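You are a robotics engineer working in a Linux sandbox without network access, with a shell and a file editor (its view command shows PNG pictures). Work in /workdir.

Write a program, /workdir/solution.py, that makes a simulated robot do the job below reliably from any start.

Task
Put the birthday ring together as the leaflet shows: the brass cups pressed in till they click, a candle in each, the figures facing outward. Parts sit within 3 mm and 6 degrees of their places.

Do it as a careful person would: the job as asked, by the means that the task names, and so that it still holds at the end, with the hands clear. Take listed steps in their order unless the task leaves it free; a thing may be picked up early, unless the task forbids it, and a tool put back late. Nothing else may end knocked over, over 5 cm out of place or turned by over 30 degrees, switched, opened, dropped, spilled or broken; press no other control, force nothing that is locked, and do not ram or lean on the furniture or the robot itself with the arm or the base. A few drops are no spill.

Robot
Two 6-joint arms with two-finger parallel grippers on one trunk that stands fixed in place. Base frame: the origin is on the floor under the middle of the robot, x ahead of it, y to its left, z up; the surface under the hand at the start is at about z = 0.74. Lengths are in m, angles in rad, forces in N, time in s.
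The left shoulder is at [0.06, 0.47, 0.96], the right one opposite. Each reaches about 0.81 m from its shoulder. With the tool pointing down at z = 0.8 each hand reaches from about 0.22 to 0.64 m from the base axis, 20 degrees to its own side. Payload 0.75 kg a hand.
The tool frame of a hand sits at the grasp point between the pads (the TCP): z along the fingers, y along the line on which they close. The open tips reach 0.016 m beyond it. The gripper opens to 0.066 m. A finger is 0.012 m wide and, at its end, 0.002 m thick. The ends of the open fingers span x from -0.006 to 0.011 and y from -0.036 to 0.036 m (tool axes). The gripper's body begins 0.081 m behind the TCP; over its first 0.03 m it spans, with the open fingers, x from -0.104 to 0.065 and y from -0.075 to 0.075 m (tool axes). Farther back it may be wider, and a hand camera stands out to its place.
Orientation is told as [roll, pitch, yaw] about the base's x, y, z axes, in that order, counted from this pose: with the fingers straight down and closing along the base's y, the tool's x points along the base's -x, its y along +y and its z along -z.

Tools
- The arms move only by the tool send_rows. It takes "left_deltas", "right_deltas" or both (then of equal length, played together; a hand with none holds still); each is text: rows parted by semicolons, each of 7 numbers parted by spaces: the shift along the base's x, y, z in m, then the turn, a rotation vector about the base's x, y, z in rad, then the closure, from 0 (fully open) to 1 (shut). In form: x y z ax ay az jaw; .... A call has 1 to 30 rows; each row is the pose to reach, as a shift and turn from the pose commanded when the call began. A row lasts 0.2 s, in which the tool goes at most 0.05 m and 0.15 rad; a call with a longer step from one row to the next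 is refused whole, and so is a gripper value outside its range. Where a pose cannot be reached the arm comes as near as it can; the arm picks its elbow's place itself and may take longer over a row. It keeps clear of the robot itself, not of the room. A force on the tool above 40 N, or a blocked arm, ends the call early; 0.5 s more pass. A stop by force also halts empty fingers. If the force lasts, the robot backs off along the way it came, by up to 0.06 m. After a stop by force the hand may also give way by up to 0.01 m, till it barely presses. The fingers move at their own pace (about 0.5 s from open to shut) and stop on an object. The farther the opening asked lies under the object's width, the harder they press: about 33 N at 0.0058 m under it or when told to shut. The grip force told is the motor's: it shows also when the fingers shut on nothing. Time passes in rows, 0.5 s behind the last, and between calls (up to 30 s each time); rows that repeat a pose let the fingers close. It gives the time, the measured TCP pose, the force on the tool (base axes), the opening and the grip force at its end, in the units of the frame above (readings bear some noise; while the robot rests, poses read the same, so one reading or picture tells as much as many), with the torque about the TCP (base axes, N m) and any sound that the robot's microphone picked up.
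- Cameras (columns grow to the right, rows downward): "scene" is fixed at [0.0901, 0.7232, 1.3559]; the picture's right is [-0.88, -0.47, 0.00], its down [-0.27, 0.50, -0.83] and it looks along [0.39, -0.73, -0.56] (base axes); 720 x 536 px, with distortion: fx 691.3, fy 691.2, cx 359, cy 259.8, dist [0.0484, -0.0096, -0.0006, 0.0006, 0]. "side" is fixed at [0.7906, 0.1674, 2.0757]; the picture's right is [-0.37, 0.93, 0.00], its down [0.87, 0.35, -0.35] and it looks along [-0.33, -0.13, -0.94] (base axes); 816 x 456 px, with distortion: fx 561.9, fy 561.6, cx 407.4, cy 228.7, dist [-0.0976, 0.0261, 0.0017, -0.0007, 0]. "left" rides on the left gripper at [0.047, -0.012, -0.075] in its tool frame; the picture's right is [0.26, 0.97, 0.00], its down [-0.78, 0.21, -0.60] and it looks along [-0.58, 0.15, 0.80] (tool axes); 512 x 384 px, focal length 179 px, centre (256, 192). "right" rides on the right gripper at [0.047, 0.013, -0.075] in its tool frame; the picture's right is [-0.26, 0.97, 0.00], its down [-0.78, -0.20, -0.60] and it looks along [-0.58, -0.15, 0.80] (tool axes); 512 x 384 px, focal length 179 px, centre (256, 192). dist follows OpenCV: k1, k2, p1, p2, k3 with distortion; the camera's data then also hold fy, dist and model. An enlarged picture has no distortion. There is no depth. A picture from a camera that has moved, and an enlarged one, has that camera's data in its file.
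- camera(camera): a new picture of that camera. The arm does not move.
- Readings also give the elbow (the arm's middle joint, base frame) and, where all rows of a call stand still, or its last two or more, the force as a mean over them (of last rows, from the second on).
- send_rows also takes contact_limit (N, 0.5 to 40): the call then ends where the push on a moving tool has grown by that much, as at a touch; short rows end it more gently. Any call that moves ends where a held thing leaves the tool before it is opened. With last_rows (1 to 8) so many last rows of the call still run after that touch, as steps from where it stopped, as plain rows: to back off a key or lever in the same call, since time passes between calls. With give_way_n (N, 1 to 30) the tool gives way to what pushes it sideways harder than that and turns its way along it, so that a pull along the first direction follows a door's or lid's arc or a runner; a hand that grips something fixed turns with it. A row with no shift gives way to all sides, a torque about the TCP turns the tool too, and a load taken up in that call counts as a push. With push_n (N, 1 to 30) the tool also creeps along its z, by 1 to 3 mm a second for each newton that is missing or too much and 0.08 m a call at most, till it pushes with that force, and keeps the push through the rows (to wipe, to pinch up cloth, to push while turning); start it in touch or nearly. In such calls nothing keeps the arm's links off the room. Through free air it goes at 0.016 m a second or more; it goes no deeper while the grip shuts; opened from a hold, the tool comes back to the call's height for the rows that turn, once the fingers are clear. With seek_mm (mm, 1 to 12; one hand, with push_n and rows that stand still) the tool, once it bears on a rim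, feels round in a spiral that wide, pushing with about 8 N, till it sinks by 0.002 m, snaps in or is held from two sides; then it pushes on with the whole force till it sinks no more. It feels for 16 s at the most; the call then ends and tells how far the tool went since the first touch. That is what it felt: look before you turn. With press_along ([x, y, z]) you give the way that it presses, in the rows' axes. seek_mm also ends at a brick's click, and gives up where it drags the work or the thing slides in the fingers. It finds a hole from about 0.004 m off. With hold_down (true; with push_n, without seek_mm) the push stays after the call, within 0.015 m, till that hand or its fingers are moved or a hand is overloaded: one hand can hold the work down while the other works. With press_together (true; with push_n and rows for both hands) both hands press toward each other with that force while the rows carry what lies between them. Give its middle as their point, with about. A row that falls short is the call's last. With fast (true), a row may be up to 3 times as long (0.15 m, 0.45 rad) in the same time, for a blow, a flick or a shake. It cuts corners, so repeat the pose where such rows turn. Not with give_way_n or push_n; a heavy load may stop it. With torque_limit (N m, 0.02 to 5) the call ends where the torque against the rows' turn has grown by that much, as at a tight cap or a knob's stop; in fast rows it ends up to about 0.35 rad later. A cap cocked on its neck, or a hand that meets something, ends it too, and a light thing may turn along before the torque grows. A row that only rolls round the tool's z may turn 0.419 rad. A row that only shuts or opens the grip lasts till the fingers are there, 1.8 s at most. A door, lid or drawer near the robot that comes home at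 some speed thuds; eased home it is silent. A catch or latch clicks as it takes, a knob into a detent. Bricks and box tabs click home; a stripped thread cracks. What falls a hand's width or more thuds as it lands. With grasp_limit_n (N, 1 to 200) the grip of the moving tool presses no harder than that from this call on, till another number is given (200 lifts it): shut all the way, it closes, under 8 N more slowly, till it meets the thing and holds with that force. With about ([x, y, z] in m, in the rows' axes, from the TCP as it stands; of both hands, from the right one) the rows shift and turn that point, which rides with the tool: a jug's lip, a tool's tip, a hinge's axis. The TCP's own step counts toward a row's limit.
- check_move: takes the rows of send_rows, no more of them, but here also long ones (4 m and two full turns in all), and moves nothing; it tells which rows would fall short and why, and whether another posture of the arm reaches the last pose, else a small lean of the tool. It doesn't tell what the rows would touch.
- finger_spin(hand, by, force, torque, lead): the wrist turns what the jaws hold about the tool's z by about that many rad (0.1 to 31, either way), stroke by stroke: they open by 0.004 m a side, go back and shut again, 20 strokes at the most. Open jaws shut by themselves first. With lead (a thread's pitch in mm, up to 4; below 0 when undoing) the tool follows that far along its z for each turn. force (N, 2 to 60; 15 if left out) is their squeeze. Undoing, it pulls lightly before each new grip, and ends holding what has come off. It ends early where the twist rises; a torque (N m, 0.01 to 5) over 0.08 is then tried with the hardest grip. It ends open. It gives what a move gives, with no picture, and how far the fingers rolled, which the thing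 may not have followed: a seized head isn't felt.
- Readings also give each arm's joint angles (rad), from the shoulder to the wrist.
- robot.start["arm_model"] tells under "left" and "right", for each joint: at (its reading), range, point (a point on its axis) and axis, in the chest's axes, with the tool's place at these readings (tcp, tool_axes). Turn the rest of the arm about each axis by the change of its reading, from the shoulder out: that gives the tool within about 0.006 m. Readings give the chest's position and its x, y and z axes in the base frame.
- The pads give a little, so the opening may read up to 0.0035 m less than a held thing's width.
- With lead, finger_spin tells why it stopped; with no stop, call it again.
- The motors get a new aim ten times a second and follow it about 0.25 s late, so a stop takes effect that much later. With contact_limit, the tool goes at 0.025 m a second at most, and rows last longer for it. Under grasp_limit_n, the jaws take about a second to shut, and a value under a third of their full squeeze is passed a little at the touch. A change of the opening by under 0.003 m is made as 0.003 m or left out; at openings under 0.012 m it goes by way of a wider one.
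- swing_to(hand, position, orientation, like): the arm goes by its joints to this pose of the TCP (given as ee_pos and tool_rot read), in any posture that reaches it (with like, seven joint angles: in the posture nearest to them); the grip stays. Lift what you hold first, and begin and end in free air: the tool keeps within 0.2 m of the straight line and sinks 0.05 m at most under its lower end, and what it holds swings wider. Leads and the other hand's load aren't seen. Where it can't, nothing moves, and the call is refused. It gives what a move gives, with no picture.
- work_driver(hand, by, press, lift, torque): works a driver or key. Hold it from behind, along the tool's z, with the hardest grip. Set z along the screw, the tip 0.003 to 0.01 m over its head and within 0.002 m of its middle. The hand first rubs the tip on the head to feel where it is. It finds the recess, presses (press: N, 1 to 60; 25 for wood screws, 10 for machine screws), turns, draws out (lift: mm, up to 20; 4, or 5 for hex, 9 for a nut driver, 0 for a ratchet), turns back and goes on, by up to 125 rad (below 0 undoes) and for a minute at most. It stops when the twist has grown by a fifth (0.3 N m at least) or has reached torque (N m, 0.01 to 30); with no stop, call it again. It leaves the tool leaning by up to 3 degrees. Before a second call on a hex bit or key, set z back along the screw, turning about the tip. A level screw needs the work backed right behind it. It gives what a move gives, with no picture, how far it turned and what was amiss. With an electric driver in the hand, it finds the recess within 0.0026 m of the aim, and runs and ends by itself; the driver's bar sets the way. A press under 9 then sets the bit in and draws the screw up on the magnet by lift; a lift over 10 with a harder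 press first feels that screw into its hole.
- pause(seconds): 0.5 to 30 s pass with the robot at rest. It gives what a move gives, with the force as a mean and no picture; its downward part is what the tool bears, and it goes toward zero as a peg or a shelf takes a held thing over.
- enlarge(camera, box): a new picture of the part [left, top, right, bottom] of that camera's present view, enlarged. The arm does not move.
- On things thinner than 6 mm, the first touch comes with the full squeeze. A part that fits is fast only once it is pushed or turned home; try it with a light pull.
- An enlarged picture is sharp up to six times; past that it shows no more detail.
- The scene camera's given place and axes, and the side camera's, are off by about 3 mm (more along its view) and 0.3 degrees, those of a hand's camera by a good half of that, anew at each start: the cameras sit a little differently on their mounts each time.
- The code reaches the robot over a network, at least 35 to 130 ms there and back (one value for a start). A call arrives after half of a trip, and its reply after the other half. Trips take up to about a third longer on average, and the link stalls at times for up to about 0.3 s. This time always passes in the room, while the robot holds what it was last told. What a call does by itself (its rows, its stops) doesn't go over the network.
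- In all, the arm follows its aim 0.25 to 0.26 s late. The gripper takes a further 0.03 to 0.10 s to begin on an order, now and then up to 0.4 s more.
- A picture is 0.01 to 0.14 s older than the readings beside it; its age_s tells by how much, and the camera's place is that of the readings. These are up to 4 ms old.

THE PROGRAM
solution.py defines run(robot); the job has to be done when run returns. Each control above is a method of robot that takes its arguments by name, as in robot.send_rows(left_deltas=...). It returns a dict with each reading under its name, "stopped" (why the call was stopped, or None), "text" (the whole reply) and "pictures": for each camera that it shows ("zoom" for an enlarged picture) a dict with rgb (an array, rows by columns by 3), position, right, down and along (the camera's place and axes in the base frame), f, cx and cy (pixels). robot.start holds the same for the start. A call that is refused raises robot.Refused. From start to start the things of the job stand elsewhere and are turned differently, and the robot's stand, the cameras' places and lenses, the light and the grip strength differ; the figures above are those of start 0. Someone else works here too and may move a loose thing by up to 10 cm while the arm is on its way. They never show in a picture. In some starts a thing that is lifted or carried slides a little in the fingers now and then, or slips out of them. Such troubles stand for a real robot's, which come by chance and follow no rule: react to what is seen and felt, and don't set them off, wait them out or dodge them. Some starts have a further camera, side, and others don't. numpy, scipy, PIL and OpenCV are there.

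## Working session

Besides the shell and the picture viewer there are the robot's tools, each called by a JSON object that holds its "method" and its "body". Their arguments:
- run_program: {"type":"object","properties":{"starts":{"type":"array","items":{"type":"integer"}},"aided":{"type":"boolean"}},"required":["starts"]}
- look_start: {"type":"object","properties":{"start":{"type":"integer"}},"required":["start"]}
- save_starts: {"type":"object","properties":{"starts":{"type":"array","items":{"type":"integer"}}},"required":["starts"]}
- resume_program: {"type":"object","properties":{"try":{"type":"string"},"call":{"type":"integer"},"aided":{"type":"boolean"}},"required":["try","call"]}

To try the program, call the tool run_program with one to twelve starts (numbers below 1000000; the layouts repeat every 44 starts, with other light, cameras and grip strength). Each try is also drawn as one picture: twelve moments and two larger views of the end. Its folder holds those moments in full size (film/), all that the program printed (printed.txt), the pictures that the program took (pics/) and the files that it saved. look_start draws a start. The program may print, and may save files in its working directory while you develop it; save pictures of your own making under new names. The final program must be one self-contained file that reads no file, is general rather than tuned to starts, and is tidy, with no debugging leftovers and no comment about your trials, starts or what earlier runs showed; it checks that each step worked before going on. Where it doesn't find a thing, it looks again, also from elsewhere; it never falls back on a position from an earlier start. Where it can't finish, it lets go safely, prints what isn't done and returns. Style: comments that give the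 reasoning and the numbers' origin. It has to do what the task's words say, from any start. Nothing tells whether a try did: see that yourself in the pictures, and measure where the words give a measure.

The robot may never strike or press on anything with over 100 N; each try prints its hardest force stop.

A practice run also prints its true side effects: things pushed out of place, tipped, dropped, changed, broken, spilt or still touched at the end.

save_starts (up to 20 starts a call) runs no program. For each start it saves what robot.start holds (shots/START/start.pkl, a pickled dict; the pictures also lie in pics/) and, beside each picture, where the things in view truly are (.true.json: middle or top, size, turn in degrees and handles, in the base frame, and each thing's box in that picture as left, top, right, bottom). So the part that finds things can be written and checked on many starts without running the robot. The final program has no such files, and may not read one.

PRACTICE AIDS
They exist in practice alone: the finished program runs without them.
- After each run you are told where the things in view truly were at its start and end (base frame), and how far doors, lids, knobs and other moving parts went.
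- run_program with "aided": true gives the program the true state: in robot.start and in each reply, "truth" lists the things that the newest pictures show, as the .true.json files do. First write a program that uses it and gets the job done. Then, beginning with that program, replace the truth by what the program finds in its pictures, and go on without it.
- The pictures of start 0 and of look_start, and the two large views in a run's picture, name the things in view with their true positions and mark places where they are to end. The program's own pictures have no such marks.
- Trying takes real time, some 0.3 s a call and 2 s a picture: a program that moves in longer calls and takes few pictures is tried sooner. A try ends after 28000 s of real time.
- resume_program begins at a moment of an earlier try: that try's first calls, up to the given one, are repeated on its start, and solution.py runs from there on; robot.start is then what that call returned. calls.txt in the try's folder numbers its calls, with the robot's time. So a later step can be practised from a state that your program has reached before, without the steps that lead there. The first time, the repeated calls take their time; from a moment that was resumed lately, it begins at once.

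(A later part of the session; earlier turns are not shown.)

```bash
cd /workdir; cat src/d_arm.py
```

```text
from c_vision import *


# ---------------------------------------------------------------- the arms
# Link lengths, joint ranges and the camera's mount are those of robot.start["arm_model"] and of
# the data sheet. The left arm is the mirror image of the right one.

UPPER_ARM, FOREARM, WRIST = 0.30585, 0.300, 0.1997
ELBOW_CRANK = 0.19595              # the upper arm's own bend
MOUNT = pose(np.array([[-0.2560, -0.7758, -0.5767], [0.9667, -0.2055, -0.1527],
                       [0.0, -0.5966, 0.8025]]), (0.0472, 0.01245, -0.0755))
# Inside the joints' ranges, and clear of a straight elbow or wrist: with the elbow under 0.75 rad
# its friction alone reads as nearly the 40 N that stop a move.
LOWEST = np.array([-1.3, -1.0, 0.75, -2.2, 0.3, -2.98])
HIGHEST = np.array([2.0, 1.18, 2.7, 2.2, 2.14, 2.98])
# Friction keeps each joint this far behind its aim (rad), and the shoulder hangs under its aim.
DRAG = np.array([2.5, 19.0, 10.0, 2.5, 5.5, 4.0]) * 1e-3
SAG = np.array([0.0, 12.0, 3.0, 0.0, 1.0, 0.0]) * 1e-3
# The torque with which each joint follows its aim (N m per rad), from its lag under a push. The
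# elbow's friction bears half of what comes on it, so it counts as twice as stiff as it is.
STIFFNESS = np.array([43.0, 265.0, 450.0, 24.0, 45.0, 10.0])


class Trouble(Exception):
    """A step did not go as planned; the text says how."""


class Arm:
    """One arm. Poses are true ones, as far as errors holds what its readings get wrong."""

    def __init__(self, robot, name):
        self.robot, self.name = robot, name
        self.side = 1 if name == "right" else -1
        self.shoulder = np.array([0.06, -0.47 * self.side, 0.96])
        mirror = np.diag([1.0, self.side, 1.0, 1.0])
        self.mount = mirror @ MOUNT @ np.diag([self.side, 1.0, 1.0, 1.0])
        self.calibrate(np.zeros(18))
        self.lag = {1: DRAG - SAG, -1: -DRAG - SAG}
        self.white = np.ones(3, np.float32)
        self.jaw, self.clicked = 0.0, False
        self.lens = [robot.start["pictures"][name][key] for key in ("f", "cx", "cy")]
        self.read(robot.start)
        self.aim, self.aim_known = self.q, False

    def calibrate(self, errors):
        """Errors: six of the joints' zeros, six of the shoulder's pose, six of the camera's."""
        self.errors = errors
        self.base = nudged(pose(None, self.shoulder), errors[6:12]) @ pose(None, -self.shoulder)
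        self.eye = nudged(self.mount, errors[12:])

    def reading(self, q):
        """The tool's pose that the robot reads, or is told, at these joint angles."""
        waist = rot_z(self.side * q[0])
        forearm = waist @ rot_y(q[1] + q[2])
        R = forearm @ rot_z(self.side * q[3]) @ rot_y(q[4]) @ rot_z(self.side * q[5])
        elbow = self.shoulder + waist @ rot_y(q[1] + ELBOW_CRANK)[:, 2] * UPPER_ARM
        return pose(R, elbow + forearm[:, 2] * FOREARM + R[:, 2] * WRIST)

    def angles(self, T):
        """The inverse of reading, with the elbow up; out of reach the elbow comes out straight."""
        x, y, z = (T[..., :3, 3] - T[..., :3, 2] * WRIST - self.shoulder).T
        waist, out = np.arctan2(y, x), np.hypot(x, y)
        cosine = (out ** 2 + z ** 2 - UPPER_ARM ** 2 - FOREARM ** 2) / (2 * UPPER_ARM * FOREARM)
        bend = np.arccos(np.clip(cosine, -1, 1))
        rise = np.arctan2(out, z) - np.arctan2(FOREARM * np.sin(bend), UPPER_ARM + FOREARM * np.cos(bend))
        M = rot_y(-rise - bend) @ rot_z(-waist) @ T[..., :3, :3]
        return np.stack([self.side * waist, rise - ELBOW_CRANK, bend + ELBOW_CRANK,
                         self.side * np.arctan2(M[..., 1, 2], M[..., 0, 2]),
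                         np.arccos(np.clip(M[..., 2, 2], -1, 1)),
                         self.side * np.arctan2(M[..., 2, 1], -M[..., 2, 0])], -1)

    def tool(self, q):
        return self.base @ self.reading(q + self.errors[:6])

    def joints(self, T):
        q = self.angles(inverse(self.base) @ T) - self.errors[:6]
        q[..., 5] = wrap(q[..., 5])
        return q

    def reaches(self, T, margin=0.0):
        q = self.joints(T)
        return ((q >= LOWEST + margin) & (q <= HIGHEST - margin)).all(-1)

    @property
    def T(self):
        return self.tool(self.q)

    def read(self, reply):
        # The pose is told in finer steps than the joints are, so the joints are taken from it.
        roll, pitch, yaw = reply[self.name + "_tool_rot"]
        self.q = self.angles(pose(rot_z(yaw) @ rot_y(pitch) @ rot_x(roll) @ DOWN,
                                  reply[self.name + "_ee_pos"]))
        self.width = reply[self.name + "_gripper_width"]
        self.clicked |= any(sound in str(reply.get("heard")) for sound in ("snap", "click"))
        self.reply = reply

    def swing(self, q):
        """Aim at these joint angles in absolute terms, which rows, being relative, cannot do."""
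        T = self.reading(q)
        R = T[:3, :3] @ DOWN
        angles = [np.arctan2(R[2, 1], R[2, 2]), -np.arcsin(R[2, 0]), np.arctan2(R[1, 0], R[0, 0])]
        self.read(self.robot.swing_to(hand=self.name, position=T[:3, 3].tolist(),
                                      orientation=[float(a) for a in angles],
                                      like=np.insert(q, 2, 0.0).tolist()))
        self.aim, self.aim_known = q, not self.reply["stopped"]

    def play(self, aims, **options):
        """Send the joints through these aims. Returns whether they ran without a stop."""
        steps = []
        for aim in aims:
            last = steps[-1] if steps else self.aim
            step = difference(self.reading(aim), self.reading(last))
            count = int(max(norm(step[:3]) / 0.036, norm(step[3:]) / 0.12)) + 1
            steps += [last + (aim - last) * (i + 1) / count for i in range(count)]
        for first in range(0, len(steps), 24):
            chunk, origin = steps[first:first + 24], self.reading(self.aim)
            rows = "; ".join(" ".join(f"{v:.5f}" for v in (*difference(self.reading(q), origin), self.jaw))
                             for q in chunk)
            self.read(self.robot.send_rows(**{self.name + "_deltas": rows}, **options))
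            self.aim = chunk[-1]
            if self.reply["stopped"]:
                self.aim, self.aim_known = self.q, False
                return False
        return True

    def follow(self, path, learn=True, **options):
        """Move the joints along a path, aiming ahead of it by what their friction holds back."""
        path = np.array(path)
        moves = np.diff(np.vstack([self.q, path]), axis=0)
        ahead = self.aim - self.q
        way, travelled, aims = np.zeros(6), np.zeros(6), []
        for q, move in zip(path, moves):
            # A joint turns about only for more than the 1.5 mrad step of its encoder.
            travelled = np.where(move * travelled < 0, move, travelled + move)
            way = np.where(np.abs(travelled) > 1.2e-3, np.sign(travelled), way)
            lag = np.where(way > 0, self.lag[1], self.lag[-1])
            aims.append(np.where(way == 0, self.q + ahead, q + lag))
        # The slack is taken up first, so that all joints set off together.
        way_out = np.sign(path[min(2, len(path) - 1)] - self.q) * (way != 0)
        slack = np.where(way_out == 0, ahead, np.where(way_out > 0, self.lag[1], self.lag[-1]))
        done = self.play([self.q + slack] + aims, **options)
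        if done and learn:
            for sign, lag in self.lag.items():
                seen = np.clip(self.aim - self.q, sign * DRAG - SAG - 2 * DRAG - 0.01,
                               sign * DRAG - SAG + 2 * DRAG + 0.01)
                lag += np.where(way == sign, 0.3 * (seen - lag), 0)
        return done

    def line(self, start, end, step=0.02):
        """Joint angles along a straight line between two poses, as near as the arm reaches."""
        whole = difference(end, start)
        count = int(max(norm(whole[:3]) / step, norm(whole[3:]) / 0.1)) + 1
        poses = np.array([nudged(start, whole * (i + 1) / count) for i in range(count)])
        return list(np.clip(self.joints(poses), LOWEST - 0.08, HIGHEST + 0.04))

    def glide(self, T, step=0.02, **options):
        return self.follow(self.line(self.T, T, step), **options)

    def slopes(self, point):
        """How a point of the tool moves, and how the tool turns, with each joint."""
        at = pose(None, point)
        return np.array([difference(self.tool(self.q + step) @ at, self.T @ at)
                         for step in np.eye(6) * 1e-5]).T / 1e-5

    def aim_for(self, step):
        """The aim for a small step; joints that are to stay aim at the middle of their slack."""
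        return self.q + step + np.select([step > 0, step < 0], [self.lag[1], self.lag[-1]],
                                         (self.lag[1] + self.lag[-1]) / 2)

    def relax(self):
        return self.play([self.aim_for(np.zeros(6))])

    def dip(self, T, point, span=0.0):
        """Lower a point of the tool through where it is at the pose T, true to about 0.7 mm.

        Joints that set off together stick and slip by a millimetre or two. So the waist and the
        elbow line up 7 mm higher, and the shoulder alone goes down. A feature that spans some
        length has to be turned right as well.
        """
        hover = self.joints(T)
        hover[1] += 7 * MM / self.slopes(point)[2, 1]
        if not self.follow(list(np.linspace(self.q, hover, 5)[1:])):
            return False
        at, used = pose(None, point), [0, 1, 2, 5][:3 + (span > 0)]
        for nudges_left in range(7, -1, -1):
            J, miss = self.slopes(point), difference(T @ at, self.T @ at)
            left = miss - J[:, 1] * miss[2] / J[2, 1]
            if norm(left[:2]) + span * abs(left[5]) < 0.6 * MM + span * 0.004 or not nudges_left:
                break
            step = np.zeros(6)
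            step[used] = np.linalg.solve(J[np.ix_(used, used)], miss[used])
            step *= np.abs(step) > [0.0005, np.inf, 0.001, 0, 0, 0.002]
            # A joint that rests further behind its aim than expected has that much more friction.
            aim = self.aim_for(step)
            aim = np.where((self.aim + step - aim) * step > 0, self.aim + step, aim)
            aim[1] = self.aim[1]
            if not self.play([aim]):
                return False
        aim = self.aim_for(np.eye(6)[1] * (miss[2] - 3 * MM) / J[2, 1])
        return self.play([(self.aim + aim) / 2, aim])

    def sink(self, depth):
        """Go straight down, giving way sideways, till something bears the tool or by this depth.

        The arm gives 1 mm for each newton, so steps of 8 mm press with 8 N at the most.
        """
        floor = self.T[2, 3] - depth
        while self.T[2, 3] > floor:
            before = self.T
            step = self.joints(shifted(before, -UP * 8 * MM)) - self.q
            aim = self.aim_for(step * [0, 1, 0, 0, 0, 0]) + step * [1, 0, 1, 1, 1, 1]
            if not self.play([aim - step / 2, aim]):
                return False
            if before[2, 3] - self.T[2, 3] < 3 * MM:
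                break
        return True

    def press(self, point, force):
        """Press a point of the tool straight down with a force, and ease off again."""
        step = self.slopes(point)[:3].T @ (-UP * force) / STIFFNESS
        touch = self.aim_for(step * [0, 1, 0, 0, 0, 0]) - step * [0, 1, 0, 0, 0, 0]
        self.play([touch + step * share for share in (0.2, 0.4, 0.6, 0.8, 1, 1, 1, 1, 0.5, 0)])

    def set_jaw(self, width, **options):
        self.jaw = float(np.clip(1 - width / OPEN, 0, 1))
        return self.play([self.aim], **options)

    def picture(self, box):
        return self.robot.enlarge(camera=self.name, box=[int(v) for v in box])["pictures"]["zoom"]

    def wide_view(self):
        """The upper half of the camera's view, which the fingers leave free, at twice the size."""
        left, right = self.picture((0, 0, 256, 192)), self.picture((256, 0, 512, 192))
        return HandView(self, dict(left, rgb=np.hstack([left["rgb"], right["rgb"]])))

    def close_view(self, points, border=12 * MM):
        """A picture enlarged, by four times at most, to what lies round these points."""
        local = apply(inverse(self.T @ self.eye), points)
        depth = np.maximum(local[:, 2:], 0.03)
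        f, size = self.lens[0], np.array([512, 384])
        low = np.clip(((local[:, :2] - border) / depth * f).min(0) + self.lens[1:], 0, size)
        high = np.clip(((local[:, :2] + border) / depth * f).max(0) + self.lens[1:], 0, size)
        extent = np.ceil(128 * max(((high - low) / size).max(), 0.25)) * np.array([4, 3])
        corner = np.clip(np.rint((low + high - extent) / 2), 0, size - extent)
        return HandView(self, self.picture((*corner, *(corner + extent))))


def evenly(start, end):
    """Joint angles that go evenly from start to end."""
    count = int((np.abs(end - start) / [0.05, 0.05, 0.05, 0.09, 0.09, 0.09]).max()) + 1
    return list(np.linspace(start, end, count + 1)[1:])


class HandView(View):
    """A picture from a hand's camera, in which the fingers hide their part."""

    def __init__(self, arm, picture):
        super().__init__(picture, arm.white)
        self.arm, self.q, self.width = arm, arm.q, arm.width
        self.place()

    def place(self):
        """Put the camera where the arm's calibration has it."""
        tool = self.arm.tool(self.q)
        self.T = tool @ self.arm.eye
        fingers = self.draw(finger_solids(self.width), tool)
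        self.hidden = cv2.dilate(fingers, np.ones((2 * int(self.f / 90) + 1,) * 2, np.uint8))

    @property
    def tool(self):
        """The tool's pose that goes with the camera's, which a fit may have corrected."""
        return self.T @ inverse(self.arm.eye)


def tool_axes(yaw, lean=0.0, toward=0.0):
    """Fingers down with the camera behind them as seen along yaw, then leant to point toward."""
    return turn(lean * np.array([np.sin(toward), -np.cos(toward), 0])) @ rot_z(yaw) @ DOWN
```

```bash
cd /workdir; cat src/h_world.py src/i_plan.py
```

```text
from g_room import *


# ---------------------------------------------------------------- what the robot knows

# Where the right hand looks in a survey (the left one mirrors it): the point on the table, and the
# tool's yaw, lean and direction of lean in degrees. The postures differ in every joint, which the
# calibration needs, and they show each part of the table from several sides.
SURVEY = [(0.27, -0.22, 0, 0, 0), (0.45, -0.30, -90, 0, 0), (0.47, -0.20, 20, 10, 30),
          (0.66, -0.32, 0, 25, 0), (0.48, -0.14, 90, 10, 0), (0.50, 0.14, 150, 35, 60),
          (0.30, 0.10, 30, 25, 80), (0.42, 0.02, -60, 20, 70), (0.74, -0.05, 10, 50, 20)]
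PARK = (0.29, -0.45, 1.08)         # in front of the arm's own shoulder, over everything
# How far the calibrated camera may still lie from its true pose.
CAMERA_SPREAD = spread([1.5 * MM, 1.5 * MM, 2 * MM], 0.3 * DEG)


# The share of a part's outline that has to fit. Parts that are there score 0.7 to 1 in a close
# picture, and a bare spot or a part that lies some millimetres off scores under 0.5.
FITS = 0.55


class Missing(Trouble):
    """A part is not where it was thought to be."""

    def __init__(self, thing, text="is not where it was"):
        super().__init__(f"the {thing} {text}")
        self.thing = thing


class Thing:
    """One of the ring's parts. In a quarter's hole, it goes along with that quarter, its base."""

    def __init__(self, kind, T):
        self.kind, self.local, self.base = kind, T, None
        self.seated = self.clicked = False

    def __str__(self):
        return self.kind + " quarter" * (self.kind in QUARTERS)

    @property
    def T(self):
        return self.local if self.base is None else self.base.T @ self.local

    @T.setter
    def T(self, T):
        self.local = T if self.base is None else inverse(self.base.T) @ T

    def put(self, T, base=None):
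        self.base, self.T = base, T

    def body(self, shift=3 * MM, yaw=5 * DEG):
        if self.base is None:
            return resting_body(self.kind, self.T, shift, yaw)
        return Body(self.kind, self.T, spread(shift, [3 * DEG, 3 * DEG, yaw]), DEPTH[self.kind] + 0.5 * MM)


def outline_of(kind, T):
    return apply(T, corners(kind))


def narrowing(reach):
    """Search distances in pixels for a fit that may start this far off."""
    return [r for r in (reach, reach / 2, reach / 4) if r > 4] + [4, 3]


class World:
    """The arms and what they have seen, with moves that keep clear of all of it."""

    def __init__(self, robot):
        self.arms = [Arm(robot, name) for name in ("right", "left")]
        self.things, self.working = [], None
        self.table = self.fixed = None
        self.tours = 0

    def of_kind(self, *kinds):
        return [thing for thing in self.things if thing.kind in kinds]

    def known(self, *without):
        return [(thing.kind, thing.T) for thing in self.things if thing not in without]

    def room(self, *without):
        return Room(np.vstack([columns(*part) for part in self.known(*without)]), self.fixed)

    def parking(self, arm):
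        return pose(DOWN, np.array(PARK) * [1, arm.side, 1])

    def tour(self):
        """Pictures of the whole table from 0.29 m above it; each tour turns the cameras anew."""
        self.use(None)
        spin = rot_z((0, 45, -45)[self.tours % 3] * DEG)
        self.tours += 1
        views = []
        for arm in self.arms:
            arm.jaw = 0.0
            for x, y, yaw, lean, toward in SURVEY:
                R = tool_axes(yaw * DEG * arm.side, lean * DEG, toward * DEG * arm.side)
                place = np.array([x, y * arm.side, TABLE]) + R[:, 2] * 0.29 / R[2, 2] - R[:, 0] * 0.025
                arm.follow(evenly(arm.q, np.clip(arm.joints(pose(R @ spin, place)), LOWEST, HIGHEST)))
                views.append(arm.wide_view())
            arm.follow(evenly(arm.q, arm.joints(self.parking(arm))))
        return views

    def begin(self):
        """Calibrate the arms on the quarters, and find everything."""
        for arm in self.arms:
            arm.swing(arm.joints(self.parking(arm)))
        for _ in range(3):
            views = self.tour()
            quarters = calibrate(self.arms, views)
            if quarters:
                return self.survey(views)
        raise Trouble("the four quarters were not all found")

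    def survey(self, views=()):
        """Find all loose parts afresh, and map what else stands on the table."""
        views = list(views) or self.tour()
        for looks_left in (1, 0):
            self.things = [thing for thing in self.things if thing.seated]
            for kind in QUARTERS + FIGURES + ("cup", "candle"):
                wanted = COUNTS[kind] - len(self.of_kind(kind))
                found = find(views, kind, known=self.known())[:wanted] if wanted else []
                self.things += [Thing(kind, body.T) for body in found if body.score > 0.3]
            if len(self.things) == sum(COUNTS.values()) or not looks_left:
                break
            views += self.tour()
        self.table = Table(views, self.known())
        self.fixed = fixed_room(self.table)

    def viewpoints(self, point, aside, distance):
        """Clear poses from which a camera sees a point at this distance, by an angle aside from
        the fingers' direction: the arm, the pose and the direction of sight for each."""
        room, found = self.room(), []
        for arm in self.arms:
            hand, away = hand_points(arm, OPEN), point - arm.shoulder
            sight = unit(np.array([-np.sin(aside), -arm.eye[1, 3] / 0.1, np.cos(aside)]))
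            for yaw in np.arange(0, 360, 30) * DEG:
                for lean in np.array([0, 20, 40]) * DEG:
                    R = tool_axes(yaw, lean, np.arctan2(away[1], away[0]))
                    T = pose(R, point - R @ (sight * distance + arm.eye[:3, 3]))
                    points = apply(T, hand)
                    if (arm.reaches(T, 0.05) and points[:, 2].min() > TABLE + 0.03
                            and room.clearance(points) >= MARGINS[-1]):
                        found.append((arm, T, R @ sight))
        return found

    def go_and_look(self, arm, T):
        self.use(arm)
        arm.jaw = 0.0
        self.travel(arm, T)

    def find_again(self, thing):
        """Search for a part round where it was last, from several sides, and then everywhere."""
        centre = np.r_[thing.T[:2, 3], TABLE]
        area = (np.maximum(centre[:2] - 0.17, AREA[0]), np.minimum(centre[:2] + 0.17, AREA[1]))
        options, views, sights = self.viewpoints(centre, 14 * DEG, 0.27), [], [-UP]
        while options and len(views) < 6:
            arm, T, sight = max(options, key=lambda option: norm(option[2] - sights).min()
                                + 0.15 * (option[0] is self.working))
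            sights.append(sight)
            self.go_and_look(arm, T)
            views.append(arm.wide_view())
            if len(views) % 3 == 0:
                found = find(views, thing.kind, area, self.known(thing))
                if found and found[0].score > FITS:
                    return self.found_at(thing, found[0].T)
        self.found_at(thing, thing.T)
        thing.seated = False
        self.survey()

    def found_at(self, thing, T):
        if thing.seated and thing.kind in QUARTERS:
            # Joined quarters only move together.
            shift = T @ inverse(thing.T)
            for quarter in self.of_kind(*QUARTERS):
                if quarter.seated:
                    quarter.T = shift @ quarter.T
        else:
            thing.put(T)
            thing.seated = thing.clicked = False

    def read_five(self, five):
        """Tell the five's front from its back, which only a picture of its face can."""
        middle = apply(five.T, [0, 0, 40 * MM])
        options = self.viewpoints(middle, 40 * DEG, 0.19) + self.viewpoints(middle, 20 * DEG, 0.17)
        options.sort(key=lambda option: -abs(option[2] @ five.T[:3, 1]) - 0.1 * (option[0] is self.working))
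        lead = 0
        for arm, T, _ in options[:12:3]:
            self.go_and_look(arm, T)
            view = arm.close_view(outline_of("five", five.T))
            ways = [resting_body("five", five.T @ pose(rot_z(angle)), 3 * MM, 5 * DEG) for angle in (0, np.pi)]
            for body in ways:
                fit([view], [body], None, self.known(five), narrowing(5 * MM * view.f / 0.18))
            if max(body.score for body in ways) > FITS:
                lead += ways[0].matched - ways[1].matched
            if abs(lead) > 0.12 * ways[0].count:
                five.T = five.T @ pose(rot_z(np.pi * (lead < 0)))
                return
        raise Missing(five, "cannot be read")

    def use(self, arm):
        """Only one arm is over the table at a time."""
        if self.working not in (None, arm):
            self.travel(self.working, self.parking(self.working))
        self.working = arm

    def travel(self, arm, goal, held=None, grip=None):
        """Up, across and down to a pose, as low as leaves room: what slips out should not fall far."""
        if not arm.aim_known:
            arm.glide(shifted(arm.T, UP * 0.02))
            arm.swing(arm.aim_for(np.zeros(6)))
        room, start = self.room(held), arm.T
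        points = hand_points(arm, max(arm.width, OPEN * (1 - arm.jaw)))
        if held is not None:
            points = np.vstack([points, apply(grip, part_points(held.kind))])
        for rise in (0, 0.01, 0.02, 0.035, 0.05, 0.07, 0.09, 0.12, 0.16, 0.22):
            level = min(start[2, 3], goal[2, 3]) + rise
            first, last = (shifted(T, UP * max(level - T[2, 3], 0)) for T in (start, goal))
            up, down = arm.line(start, first), arm.line(goal, last)[::-1] + [arm.joints(goal)]
            across = evenly(up[-1], down[0])
            checked = np.linspace(up[-1], down[0], 3 * len(across) + 1)
            swept = apply(np.array([arm.tool(q) for q in checked]), points)
            if swept[..., 2].min() > TABLE + 10 * MM and room.clearance(swept).min() >= 12 * MM:
                break
        path = up * int(level > start[2, 3]) + across + down[1:] * int(level > goal[2, 3])
        if not arm.follow(path):
            raise Trouble(f"the {arm.name} arm was stopped on its way: {arm.reply['stopped']}")

    def measure(self, view, things, slack=4 * MM, held=None):
        """Fit things to a picture and note where they are. The poses returned are those at which
        the arm, going by its own calibration, will meet them; its errors so drop out."""
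        arm = view.arm
        others = self.known(*things, held and held[0]) + ([(held[0].kind, arm.T @ held[1])] if held else [])
        for shift in (slack, 2.5 * slack):
            bodies = [thing.body(shift) for thing in things]
            fit([view], bodies, CAMERA_SPREAD, others, narrowing(shift * view.f / view.depth(things[0].T[:3, 3])))
            own = arm.tool(view.q) @ inverse(view.tool)
            view.place()
            worst = min(bodies, key=lambda body: body.score)
            if worst.score > FITS + 0.15 * (shift == slack):
                break
        if worst.score < FITS:
            raise Missing(things[bodies.index(worst)])
        for thing, body in zip(things, bodies):
            if thing.seated and thing.kind in QUARTERS:
                self.found_at(thing, shifted(thing.T, body.T[:3, 3] - thing.T[:3, 3]))
        for thing, body in zip(things, bodies):
            thing.T = body.T
        return [own @ body.T for body in bodies]
from h_world import *


# ---------------------------------------------------------------- planning

# What the leaflet shows in each quarter's two holes: first the one near its knob.
LEAFLET = {"blue": ("cup", "flower"), "green": ("cup", "cup"), "yellow": ("five", "cup"),
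           "red": ("cup", "heart")}
MOVE_COST = 6.0                    # of one more pick and place, on the scale of the grips' costs


def quarter_places(ring):
    return [ring @ pose(rot_z(i * np.pi / 2)) @ pose(None, (0, RING_RADIUS, 0)) for i in range(4)]


def seat_in(hole, kind):
    """The pose of a cup or figure in a quarter's hole; a figure's front faces outward."""
    return pose(rot_z(np.pi + (22.5 if hole else -22.5) * DEG), HOLES[hole] - UP * DEPTH[kind])


def gap_between(a, b):
    """The least distance between two sets of upright cylinders, or between each of several a and b."""
    gaps = norm(a[..., :, None, :2] - b[:, :2]) - a[..., :, None, 2] - b[:, 2]
    return gaps.min((-1, -2), initial=1.0)


class Stand:
    """A pose at which a part rests, with what each grip costs each arm there."""

    def __init__(self, world, kind, T, room, extra=0.0):
        self.kind, self.T = kind, T
        costs, self.poses = zip(*(grip_costs(arm, kind, T, room) for arm in world.arms))
        self.costs = np.array(costs) + np.array([grip.cost for grip in GRIPS[kind]]) / 2 + extra

    def to(self, other):
        return (self.costs + other.costs).min()


class Move:
    """The best single pick and place between two stands."""

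    def __init__(self, world, start, end, final):
        i, j = np.unravel_index((start.costs + end.costs).argmin(), start.costs.shape)
        self.arm, self.grip, self.final = world.arms[i], GRIPS[start.kind][j], final
        self.start, self.end = start.poses[i][j], end.poses[i][j]


def spare_places(world, thing, keep_out):
    """Poses on bare table, well apart from all else, at which a part can be put down for a while."""
    kind = thing.kind
    rests = resting_poses(kind)
    rests = rests[:1] if thing.T[2, 2] > 0.9 else [T for T in rests if T[2, 2] > -0.9]
    others = np.vstack([columns(*part) for part in world.known(thing)] + [keep_out])
    cells = world.table.cells[::5, ::5].reshape(-1, 2)
    reach = np.array([norm(cells - arm.shoulder[:2]) for arm in world.arms])
    keep = (reach.min(0) < 0.6) & (world.table.room_at(cells) > 25 * MM) & (cells[:, 0] > DECK[0] + 0.05)
    cells, reach = cells[keep], reach[:, keep]
    places = []
    for rest in rests:
        is_round = kind in ("cup", "candle") and rest[2, 2] > 0.9
        if kind == "candle" and is_round:
            continue               # a candle is too slender to be left standing on the table
        for yaw in [0] if is_round else np.arange(0, 360, 45) * DEG:
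            T = pose(rot_z(yaw)) @ rest
            shape = columns(kind, T)[::3 if kind in QUARTERS or T[2, 2] < 0.9 else 1]
            shapes = shape + np.pad(cells, ((0, 0), (0, 2)))[:, None]
            gap = np.minimum(gap_between(shapes, others),
                             (world.table.room_at(shapes[..., :2]) - shape[:, 2]).min(1))
            # Room to work in counts most, then being near the part and in reach of both arms.
            cost = ((0.025 / np.maximum(gap, 1e-6)) ** 2 + 2 * norm(cells - thing.T[:2, 3])
                    + 10 * np.maximum(reach - 0.54, 0).sum(0))
            cost[gap < 12 * MM] = np.inf
            for _ in range(10 if is_round else 3):
                if np.isfinite(cost.min(initial=np.inf)):
                    best = cells[cost.argmin()]
                    places.append(shifted(T, np.r_[best, 0]))
                    cost[norm(cells - best) < 0.07] = np.inf
    return places


def plan_move(world, thing, goal, keep_out, aside=False):
    """The first move on the cheapest way to the goal, or None. If aside, it is to a spare place."""
    room = world.room(thing)
    start, end = (Stand(world, thing.kind, T, room) for T in (thing.T, goal))
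    direct = np.inf if aside else start.to(end)
    if direct < 2 * MOVE_COST:
        return Move(world, start, end, True)
    stands = [Stand(world, thing.kind, T, room) for T in spare_places(world, thing, keep_out)]
    # A part set aside has only to be out of the way, so a goal that is blocked now does not count.
    left = np.array([min(stand.to(end), 50 if aside else np.inf) for stand in stands])
    between = np.array([[a.to(b) for b in stands] for a in stands]) + MOVE_COST
    for _ in range(2 if stands else 0):
        left = np.minimum(left, (between + left).min(1))
    total = np.array([start.to(stand) for stand in stands]) + MOVE_COST + left
    if total.min(initial=np.inf) < direct:
        return Move(world, start, stands[total.argmin()], False)
    return Move(world, start, end, True) if np.isfinite(direct) else None


def in_the_way(world, ring):
    """The loose parts that lie where the ring, or a quarter that comes before them, is to go."""
    places = [columns(kind, T)[::2] for kind, T in zip(QUARTERS, quarter_places(ring))]
    blocking = []
    for thing in world.things:
        shape = columns(thing.kind, thing.T)
        if thing.kind in QUARTERS:
            gaps = [gap_between(shape[::2], place) for place in places[:QUARTERS.index(thing.kind)]]
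        else:
            gaps = norm(shape[:, :2] - ring[:2, 3]) - shape[:, 2] - 104 * MM
        if not thing.seated and min(gaps, default=1.0) < 12 * MM:
            blocking.append(thing)
    return blocking


def plan_ring(world):
    """Where to build the ring: on bare table, in easy reach, with few parts to clear away first."""
    cells = world.table.cells[::4, ::4].reshape(-1, 2)
    cells = cells[(world.table.room_at(cells) > 0.118) & (cells[:, 0] > DECK[0] + 0.13)]
    # Cups, candles and figures are set best with the hand upright, which it is to 0.55 m out.
    far = np.array([norm(cells - arm.shoulder[:2]) + RING_RADIUS for arm in world.arms])
    candles = np.mean([thing.T[:3, 3] for thing in world.of_kind("candle")], 0)
    nearer = np.argmin([norm(candles - arm.shoulder) for arm in world.arms])
    effort = (np.maximum(far[nearer] - 0.55, 0) / 0.03) ** 2 + (np.maximum(far[1 - nearer] - 0.62, 0) / 0.04) ** 2
    rough = []
    for i in np.argsort(effort)[:120]:
        for yaw in np.arange(0, 360, 30) * DEG:
            ring = flat(*cells[i], yaw)
            rough.append((effort[i] + MOVE_COST * len(in_the_way(world, ring)), ring))
    rough.sort(key=lambda item: item[0])
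    chosen = []
    for cost, ring in rough:
        if len(chosen) < 24 and all(norm(difference(ring, other) * [30, 30, 0, 0, 0, 2]) > 1 for _, other in chosen):
            chosen.append((cost, ring))
    starts = {thing: Stand(world, thing.kind, thing.T, world.room(thing))
              for thing in world.of_kind(*QUARTERS, *FIGURES)}

    def exact(cost, ring):
        places = dict(zip(QUARTERS, quarter_places(ring)))
        for thing, start in starts.items():
            goal = places.get(thing.kind)
            for kind, held in LEAFLET.items():
                if thing.kind in held:
                    goal = places[kind] @ seat_in(held.index(thing.kind), thing.kind)
            end = Stand(world, thing.kind, goal, world.fixed)
            cost += min(start.to(end), min(start.costs.min(), 20) + end.costs.min() + 1.5 * MOVE_COST)
        return cost

    return min(chosen, key=lambda item: exact(*item))[1] if chosen else None
```

```bash
cd /workdir; cat src/j_errand.py src/k_job.py
```

```text
from i_plan import *


# ---------------------------------------------------------------- picking and placing

TIPS = np.array([(x, 0, 16) for x in (-1, 7.3)]) * MM    # the ends of the fingers' last edge


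def lowest_tip(tool):
    return TIPS[apply(tool, TIPS)[:, 2].argmin()]


class Errand:
    """One pick and place. While the part is gripped, held is its pose in the tool frame."""

    def __init__(self, world, thing, move):
        self.world, self.thing, self.kind, self.move = world, thing, thing.kind, move
        self.arm, self.grip = move.arm, move.grip
        self.held = self.origin = None

    def over(self, tool, T):
        """A tool pose raised till the fingertips are 15 mm over the part at T."""
        top = outline_of(self.kind, T)[:, 2].max()
        return shifted(tool, UP * (top + 15 * MM - apply(tool, TIPS)[:, 2].min()))

    def holds(self):
        # The pads give, so the opening reads up to 3.5 mm under the part's width.
        return self.held is not None and -4.5 * MM < self.arm.width - self.grip.width < 3 * MM

    def check(self, moved=True):
        """Make sure that a move ran to its end with the part still in the fingers."""
        if self.held is not None:
            self.thing.put(self.arm.T @ self.held)
            if not self.holds():
                raise Missing(self.thing, "slipped out of the fingers")
        if not moved:
            raise Trouble(f"the {self.arm.name} arm was stopped: {self.arm.reply['stopped']}")

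    def pick(self):
        """Take the part; False if a close look shows that the move has to be planned again."""
        arm, thing, planned = self.arm, self.thing, self.move.start
        self.world.use(arm)
        thing.T, arm.jaw = planned, 1 - self.grip.opening / OPEN
        self.world.travel(arm, self.over(planned @ self.grip.T, planned))
        T, = self.world.measure(arm.close_view(outline_of(self.kind, planned)), [thing], 5 * MM)
        off = difference(thing.T, planned)
        if norm(off[:2]) > 4 * MM or norm(off[3:]) > 8 * DEG:
            return False
        tool = T @ self.grip.T
        self.check(arm.glide(tool, 0.008))
        for _ in range(2):
            # Sideways the fingers centre the part; along their width and length they do not.
            if norm(((arm.T[:3, 3] - tool[:3, 3]) @ tool[:3, :3]) * [1, 0.7, 1]) > 2.2 * MM:
                self.check(arm.glide(tool))
        if norm(arm.T[:3, 3] - tool[:3, 3]) > 5 * MM:
            raise Missing(thing, "cannot be reached by the fingers")
        pinch = apply(inverse(arm.T) @ T @ self.grip.T, PINCH)
        arm.set_jaw(0)
        self.origin, self.held = T, shifted(inverse(self.grip.T), (pinch - PINCH) * [1, 0, 1])
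        thing.seated = False
        self.check()
        self.check(arm.glide(shifted(arm.T, UP * 0.03), 0.006))
        self.see_held(arm.close_view(outline_of(self.kind, thing.T)))
        return True

    def see_held(self, view):
        """Fit the held part; between the pads it can slide and swivel, but hardly move across them."""
        tool, bodies = view.tool, []
        for slack in (2 * MM, 7 * MM):
            prior = spread([slack, 0.4 * MM, slack / 2], [0.7 * DEG, slack / 0.04, 0.7 * DEG], tool[:3, :3])
            # That holds at the pinch, and is carried over to the part's origin.
            lever = np.eye(6)
            lever[:3, 3:] = cross(np.eye(3), apply(tool, PINCH) - (tool @ self.held)[:3, 3]).T
            bodies.append(Body(self.kind, tool @ self.held, lever.T @ prior @ lever))
            fit([view], bodies[-1:], None, (), narrowing(1.5 * slack * view.f / 0.1))
            if bodies[-1].score > 0.8:
                break
        body = max(bodies, key=lambda body: body.score)
        if body.score < FITS:
            raise Trouble(f"the {self.thing} cannot be made out in the fingers")
        self.held = inverse(tool) @ body.T

    def carry(self, T):
        try:
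            self.world.travel(self.arm, T @ inverse(self.held), self.thing, self.held)
        finally:
            self.check()

    def bring_to(self, T):
        """The tool's pose that puts the held part at T; a round part keeps its turn."""
        if self.kind in ("cup", "candle") and T[2, 2] > 0.9:
            now = (self.arm.T @ self.held)[:3, :3]
            T = pose(aligning(now[:, 2], UP) @ now, T[:3, 3])
        return T @ inverse(self.held)

    def height_over(self, T):
        return (self.arm.T @ self.held)[2, 3] - T[2, 3]

    def let_go(self, base=None):
        """Open the fingers and rise clear of the part."""
        arm = self.arm
        arm.relax()
        self.thing.put(arm.T @ self.held, base)
        self.held = None
        arm.set_jaw(self.grip.opening)
        self.check(arm.glide(self.over(arm.T, self.thing.T), 0.006))

    def put_down(self, T):
        arm, thing = self.arm, self.thing
        self.carry(shifted(T, UP * 15 * MM))
        self.see_held(arm.close_view(outline_of(self.kind, thing.T)))
        self.check(arm.glide(shifted(T, UP * 3 * MM) @ inverse(self.held), 0.004))
        self.check(arm.sink(self.height_over(T) + 4 * MM))
        if self.height_over(T) > 5 * MM:
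            raise Trouble(f"something lies under the {thing}")
        self.let_go()
        thing.T = shifted(T, (thing.T[:3, 3] - T[:3, 3]) * [1, 1, 0])
        self.world.measure(arm.close_view(outline_of(self.kind, thing.T)), [thing])

    def insert(self, locate, point, span=0.0):
        """Lower the part into its seat, which locate looks for, with the given point of it first."""
        arm, depth = self.arm, DEPTH[self.kind]
        for _ in range(5):
            seat = locate()
            self.check(arm.dip(self.bring_to(shifted(seat, UP * (depth - 1 * MM))), apply(self.held, point), span))
            self.check(arm.sink(self.height_over(seat) + 4 * MM))
            if self.height_over(seat) < 4 * MM:
                return
            self.check(arm.glide(shifted(arm.T, UP * (depth + 12 * MM - self.height_over(seat))), 0.006))
        raise Trouble(f"the {self.thing} does not go in")

    def plug(self, quarter, seat):
        """Set a cup, candle or figure into a quarter, in whose frame seat is its pose."""
        arm, thing, depth = self.arm, self.thing, DEPTH[self.kind]

        def locate():
            hole = apply(quarter.T @ seat, UP * depth)
            view = arm.close_view(np.vstack([outline_of(self.kind, thing.T), hole]), 25 * MM)
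            self.see_held(view)
            T, = self.world.measure(view, [quarter], held=(thing, self.held))
            return T @ seat

        self.carry(shifted(self.move.end, UP * (depth + 12 * MM)))
        self.insert(locate, np.zeros(3))
        self.let_go(quarter)

    def see_joint(self, neighbour, joint):
        """Where a quarter's end is, seen from a pose nearby in which the hand does not hide it."""
        arm, tool = self.arm, shifted(self.move.end, UP * 0.033) @ inverse(self.held)
        rim = outline_of(neighbour.kind, neighbour.T)
        rim = rim[(norm(rim - apply(neighbour.T, joint)) < 0.055) & (rim[:, 2] > TABLE + 10 * MM)]
        whole = HandView(arm, arm.picture((0, 0, 512, 384)))
        cover = whole.hidden | whole.draw(SOLIDS[self.kind], arm.T @ self.held)
        room = self.world.room(self.thing)
        load = np.vstack([hand_points(arm, arm.width), apply(self.held, part_points(self.kind))])

        def worth(T):
            pixels = whole.project(apply(arm.T @ inverse(T), rim))
            shown = np.mean(whole.inside(pixels, 10) & ~whole.lookup(cover, pixels))
            return min(shown, 0.85) - norm(T[:3, 3] - tool[:3, 3]) / 0.2

        steps = np.arange(-4, 5) * 0.02
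        poses = sorted((shifted(tool, (x, y, z)) for x in steps for y in steps for z in (0, 0.04)), key=worth)
        best = next((T for T in poses[::-1] if arm.reaches(T) and room.clearance(apply(T, load)) >= 8 * MM), tool)
        self.carry(best @ self.held)
        return self.world.measure(arm.close_view(rim), [neighbour], held=(self.thing, self.held))[0]

    def join(self, before, after=None):
        """Lower a quarter's knob into the socket before it; the last one also takes the first knob."""
        arm, thing = self.arm, self.thing

        def locate():
            seat = self.see_joint(before, SOCKET) @ NEXT_QUARTER
            if after is not None:
                # The three lie with some play, so the misfit is shared between both joints.
                knob, socket = apply(seat, KNOB), apply(self.see_joint(after, KNOB), KNOB)
                R = aligning(unit(apply(seat, SOCKET) - knob), unit(socket - knob)) @ seat[:3, :3]
                seat = pose(R, (knob + socket - R @ (KNOB + SOCKET)) / 2)
            self.carry(shifted(seat, UP * 0.033))
            self.see_held(arm.close_view(outline_of(self.kind, thing.T)))
            return seat

        self.carry(shifted(self.move.end, UP * 0.033))
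        self.insert(locate, *((KNOB, 0.02) if after is None else ((KNOB + SOCKET) / 2, 0.06)))
        self.let_go()
        thing.T = before.T @ NEXT_QUARTER

    def give_up(self):
        """After trouble: put back what is still held, and get the hand clear."""
        arm = self.arm
        if self.holds():
            self.carry(shifted(self.origin, UP * 0.03))
            self.check(arm.dip(shifted(self.origin, UP * 15 * MM) @ inverse(self.held), self.held[:3, 3]))
            self.check(arm.sink(self.height_over(self.origin) + 4 * MM))
            self.let_go()
            self.thing.T = self.origin
        else:
            self.held = None
            arm.set_jaw(max(self.grip.opening, arm.width))
            arm.glide(shifted(arm.T, UP * 0.04), 0.008)
from j_errand import *


# ---------------------------------------------------------------- the job

class Place:
    """A place in the ring. Seat is the pose, in its quarter's frame, of a part that goes into a hole."""

    def __init__(self, kind, quarter, seat=None):
        self.kind, self.quarter, self.seat, self.thing = kind, quarter, seat, None

    def __str__(self):
        return f"the {self.kind} quarter" if self.seat is None else f"a {self.kind} in the {self.quarter} quarter"

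    @property
    def filled(self):
        return self.thing is not None and self.thing.seated


def leaflet_places():
    """All places, in the order of the leaflet's steps."""
    holes = [(kind, quarter, seat_in(hole, kind)) for quarter, kinds in LEAFLET.items()
             for hole, kind in enumerate(kinds)]
    cups = [Place(*hole) for hole in holes if hole[0] == "cup"]
    candles = [Place("candle", cup.quarter, shifted(cup.seat, UP * (CUP_HEIGHT - DEPTH["candle"]))) for cup in cups]
    figures = [Place(*hole) for kind in FIGURES for hole in holes if hole[0] == kind]
    return [Place(kind, kind) for kind in QUARTERS] + cups + candles + figures


class Job:
    """Does whichever of the leaflet's steps comes first among those that are not done."""

    def __init__(self, robot):
        self.world, self.places = World(robot), leaflet_places()
        self.site = self.errand = None
        self.force = 20.0          # what the last cup took

    def undone(self):
        return [place for place in self.places
                if not place.filled or place.kind == "cup" and not place.thing.clicked]

    def quarter(self, kind):
        return self.places[QUARTERS.index(kind)].thing

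    @property
    def ring(self):
        blue = self.places[0]
        return blue.thing.T @ pose(None, (0, -RING_RADIUS, 0)) if blue.filled else self.site

    def goal(self, place):
        i = QUARTERS.index(place.quarter)
        if self.places[i].filled:
            T = self.places[i].thing.T
        elif i and self.places[i - 1].filled:
            T = self.places[i - 1].thing.T @ NEXT_QUARTER
        else:
            T = quarter_places(self.ring)[i]
        return T if place.seat is None else T @ place.seat

    def keep_out(self):
        return np.array([[*self.ring[:2, 3], 0.115, TABLE]])

    def set_aside(self, thing):
        goal = next(self.goal(place) for place in self.undone() if place.kind == thing.kind)
        move = plan_move(self.world, thing, goal, self.keep_out(), aside=True)
        if move is None:
            return False
        self.errand = Errand(self.world, thing, move)
        if self.errand.pick():
            self.errand.put_down(move.end)
        return True

    def unblock(self, thing, goal):
        """Move the loose part away that keeps the hands from a thing or from its goal."""
        world = self.world
        others = [other for other in world.things if not other.seated and other is not thing and other.kind != "candle"]
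        for T in (thing.T, goal):
            others.sort(key=lambda other: norm(other.T[:2, 3] - T[:2, 3]))
            if np.isinf(Stand(world, thing.kind, T, world.room(thing)).costs.min()):
                for count in range(1, 4):
                    if np.isfinite(Stand(world, thing.kind, T, world.room(thing, *others[:count])).costs.min()):
                        if any(self.set_aside(other) for other in others[:count][::-1]):
                            return
        raise Stuck(f"no hand can bring the {thing} to its place")

    def step(self, place):
        """One pick and place toward filling a place."""
        world = self.world
        if place.filled:
            return self.press(place)
        if place.seat is None and any(self.set_aside(thing) for thing in in_the_way(world, self.ring)):
            return
        goal = self.goal(place)
        loose = sorted((thing for thing in world.of_kind(place.kind) if not thing.seated),
                       key=lambda thing: norm(thing.T[:2, 3] - goal[:2, 3]))
        if not loose:
            raise Stuck(f"no {place.kind} is to be seen")
        if place.kind == "five":
            world.read_five(loose[0])
        for thing in loose:
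            move = plan_move(world, thing, goal, self.keep_out())
            if move is not None:
                break
        else:
            return self.unblock(loose[0], goal)
        errand = self.errand = Errand(world, thing, move)
        if not errand.pick():
            return
        if not move.final or place.kind == "blue":
            errand.put_down(move.end)
        elif place.seat is None:
            i = QUARTERS.index(place.kind)
            errand.join(self.quarter(QUARTERS[i - 1]), self.quarter("blue") if i == 3 else None)
        else:
            errand.plug(self.quarter(place.quarter), place.seat)
        if move.final:
            place.thing = thing
            self.inspect(place, errand.arm)

    def inspect(self, place, arm):
        """Measure how a part sits against the quarter that holds it, and note whether that will do."""
        thing = place.thing
        if place.kind != "blue":
            base = self.quarter(QUARTERS[QUARTERS.index(place.quarter) - (place.seat is None)])
            seat = NEXT_QUARTER if place.seat is None else place.seat
            point = KNOB if place.seat is None else np.zeros(3)
            view = arm.close_view(np.vstack([outline_of(thing.kind, thing.T), apply(base.T @ seat, point)]), 0.025)
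            under, T = self.world.measure(view, [base, thing], 3 * MM)
            off = difference(T @ pose(None, point), under @ seat @ pose(None, point))
            turned = abs(wrap(2 * off[5]) / 2) if place.kind not in ("cup", "candle") else 0.0
            if norm(off[:3]) > 2.5 * MM or max(lean_of(T), turned) > 4.5 * DEG:
                thing.seated = False
                raise Trouble(f"the {thing} sits {norm(off[:3]) / MM:.1f} mm and "
                              f"{max(lean_of(T), turned) / DEG:.0f} degrees off its place")
        thing.seated = True

    def press(self, place):
        """Press a cup home by its rim with both fingertips, harder each time till it clicks."""
        world, cup = self.world, place.thing
        stand = Stand(world, "cup", cup.T, world.room(cup))
        stand.costs += [(grip.lean / 8) ** 2 for grip in GRIPS["cup"]]      # a leaning wrist gives way
        move = Move(world, stand, stand, True)
        arm, tool = move.arm, move.start @ move.grip.T
        tip = lowest_tip(tool)
        world.use(arm)
        arm.jaw = 1 - 18 * MM / OPEN

        def on_rim(T, height):
            return shifted(tool, apply(T, UP * (CUP_HEIGHT + height)) - apply(tool, tip))

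        for force in np.arange(self.force, 46, 6):
            world.travel(arm, on_rim(cup.T, 0.018))
            view = arm.close_view(outline_of("cup", cup.T), 0.03)
            T, = world.measure(view, [cup.base])
            arm.dip(on_rim(T @ place.seat, 2 * MM), tip)
            arm.clicked = False
            arm.press(tip, force)
            arm.glide(on_rim(T @ place.seat, 0.018), 0.006)
            if arm.clicked:
                cup.clicked, self.force = True, force
                cup.local = place.seat
                return
        raise Trouble("a cup does not click home")

    def run(self):
        world = self.world
        if world.table is None:
            world.begin()
            self.site = plan_ring(world)
        troubles = 0
        while self.undone() and troubles < 12:
            self.errand = None
            try:
                self.step(self.undone()[0])
            except Trouble as trouble:
                troubles += 1
                print(f"Trying again: {trouble}.")
                if self.errand:
                    self.errand.give_up()
                if isinstance(trouble, Missing):
                    world.find_again(trouble.thing)
                elif isinstance(trouble, Stuck):
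                    world.survey()
        world.use(None)


class Stuck(Trouble):
    pass


def run(robot):
    job = Job(robot)
    job.run()
    for place in job.undone():
        print(f"Not done: {place}.")
```

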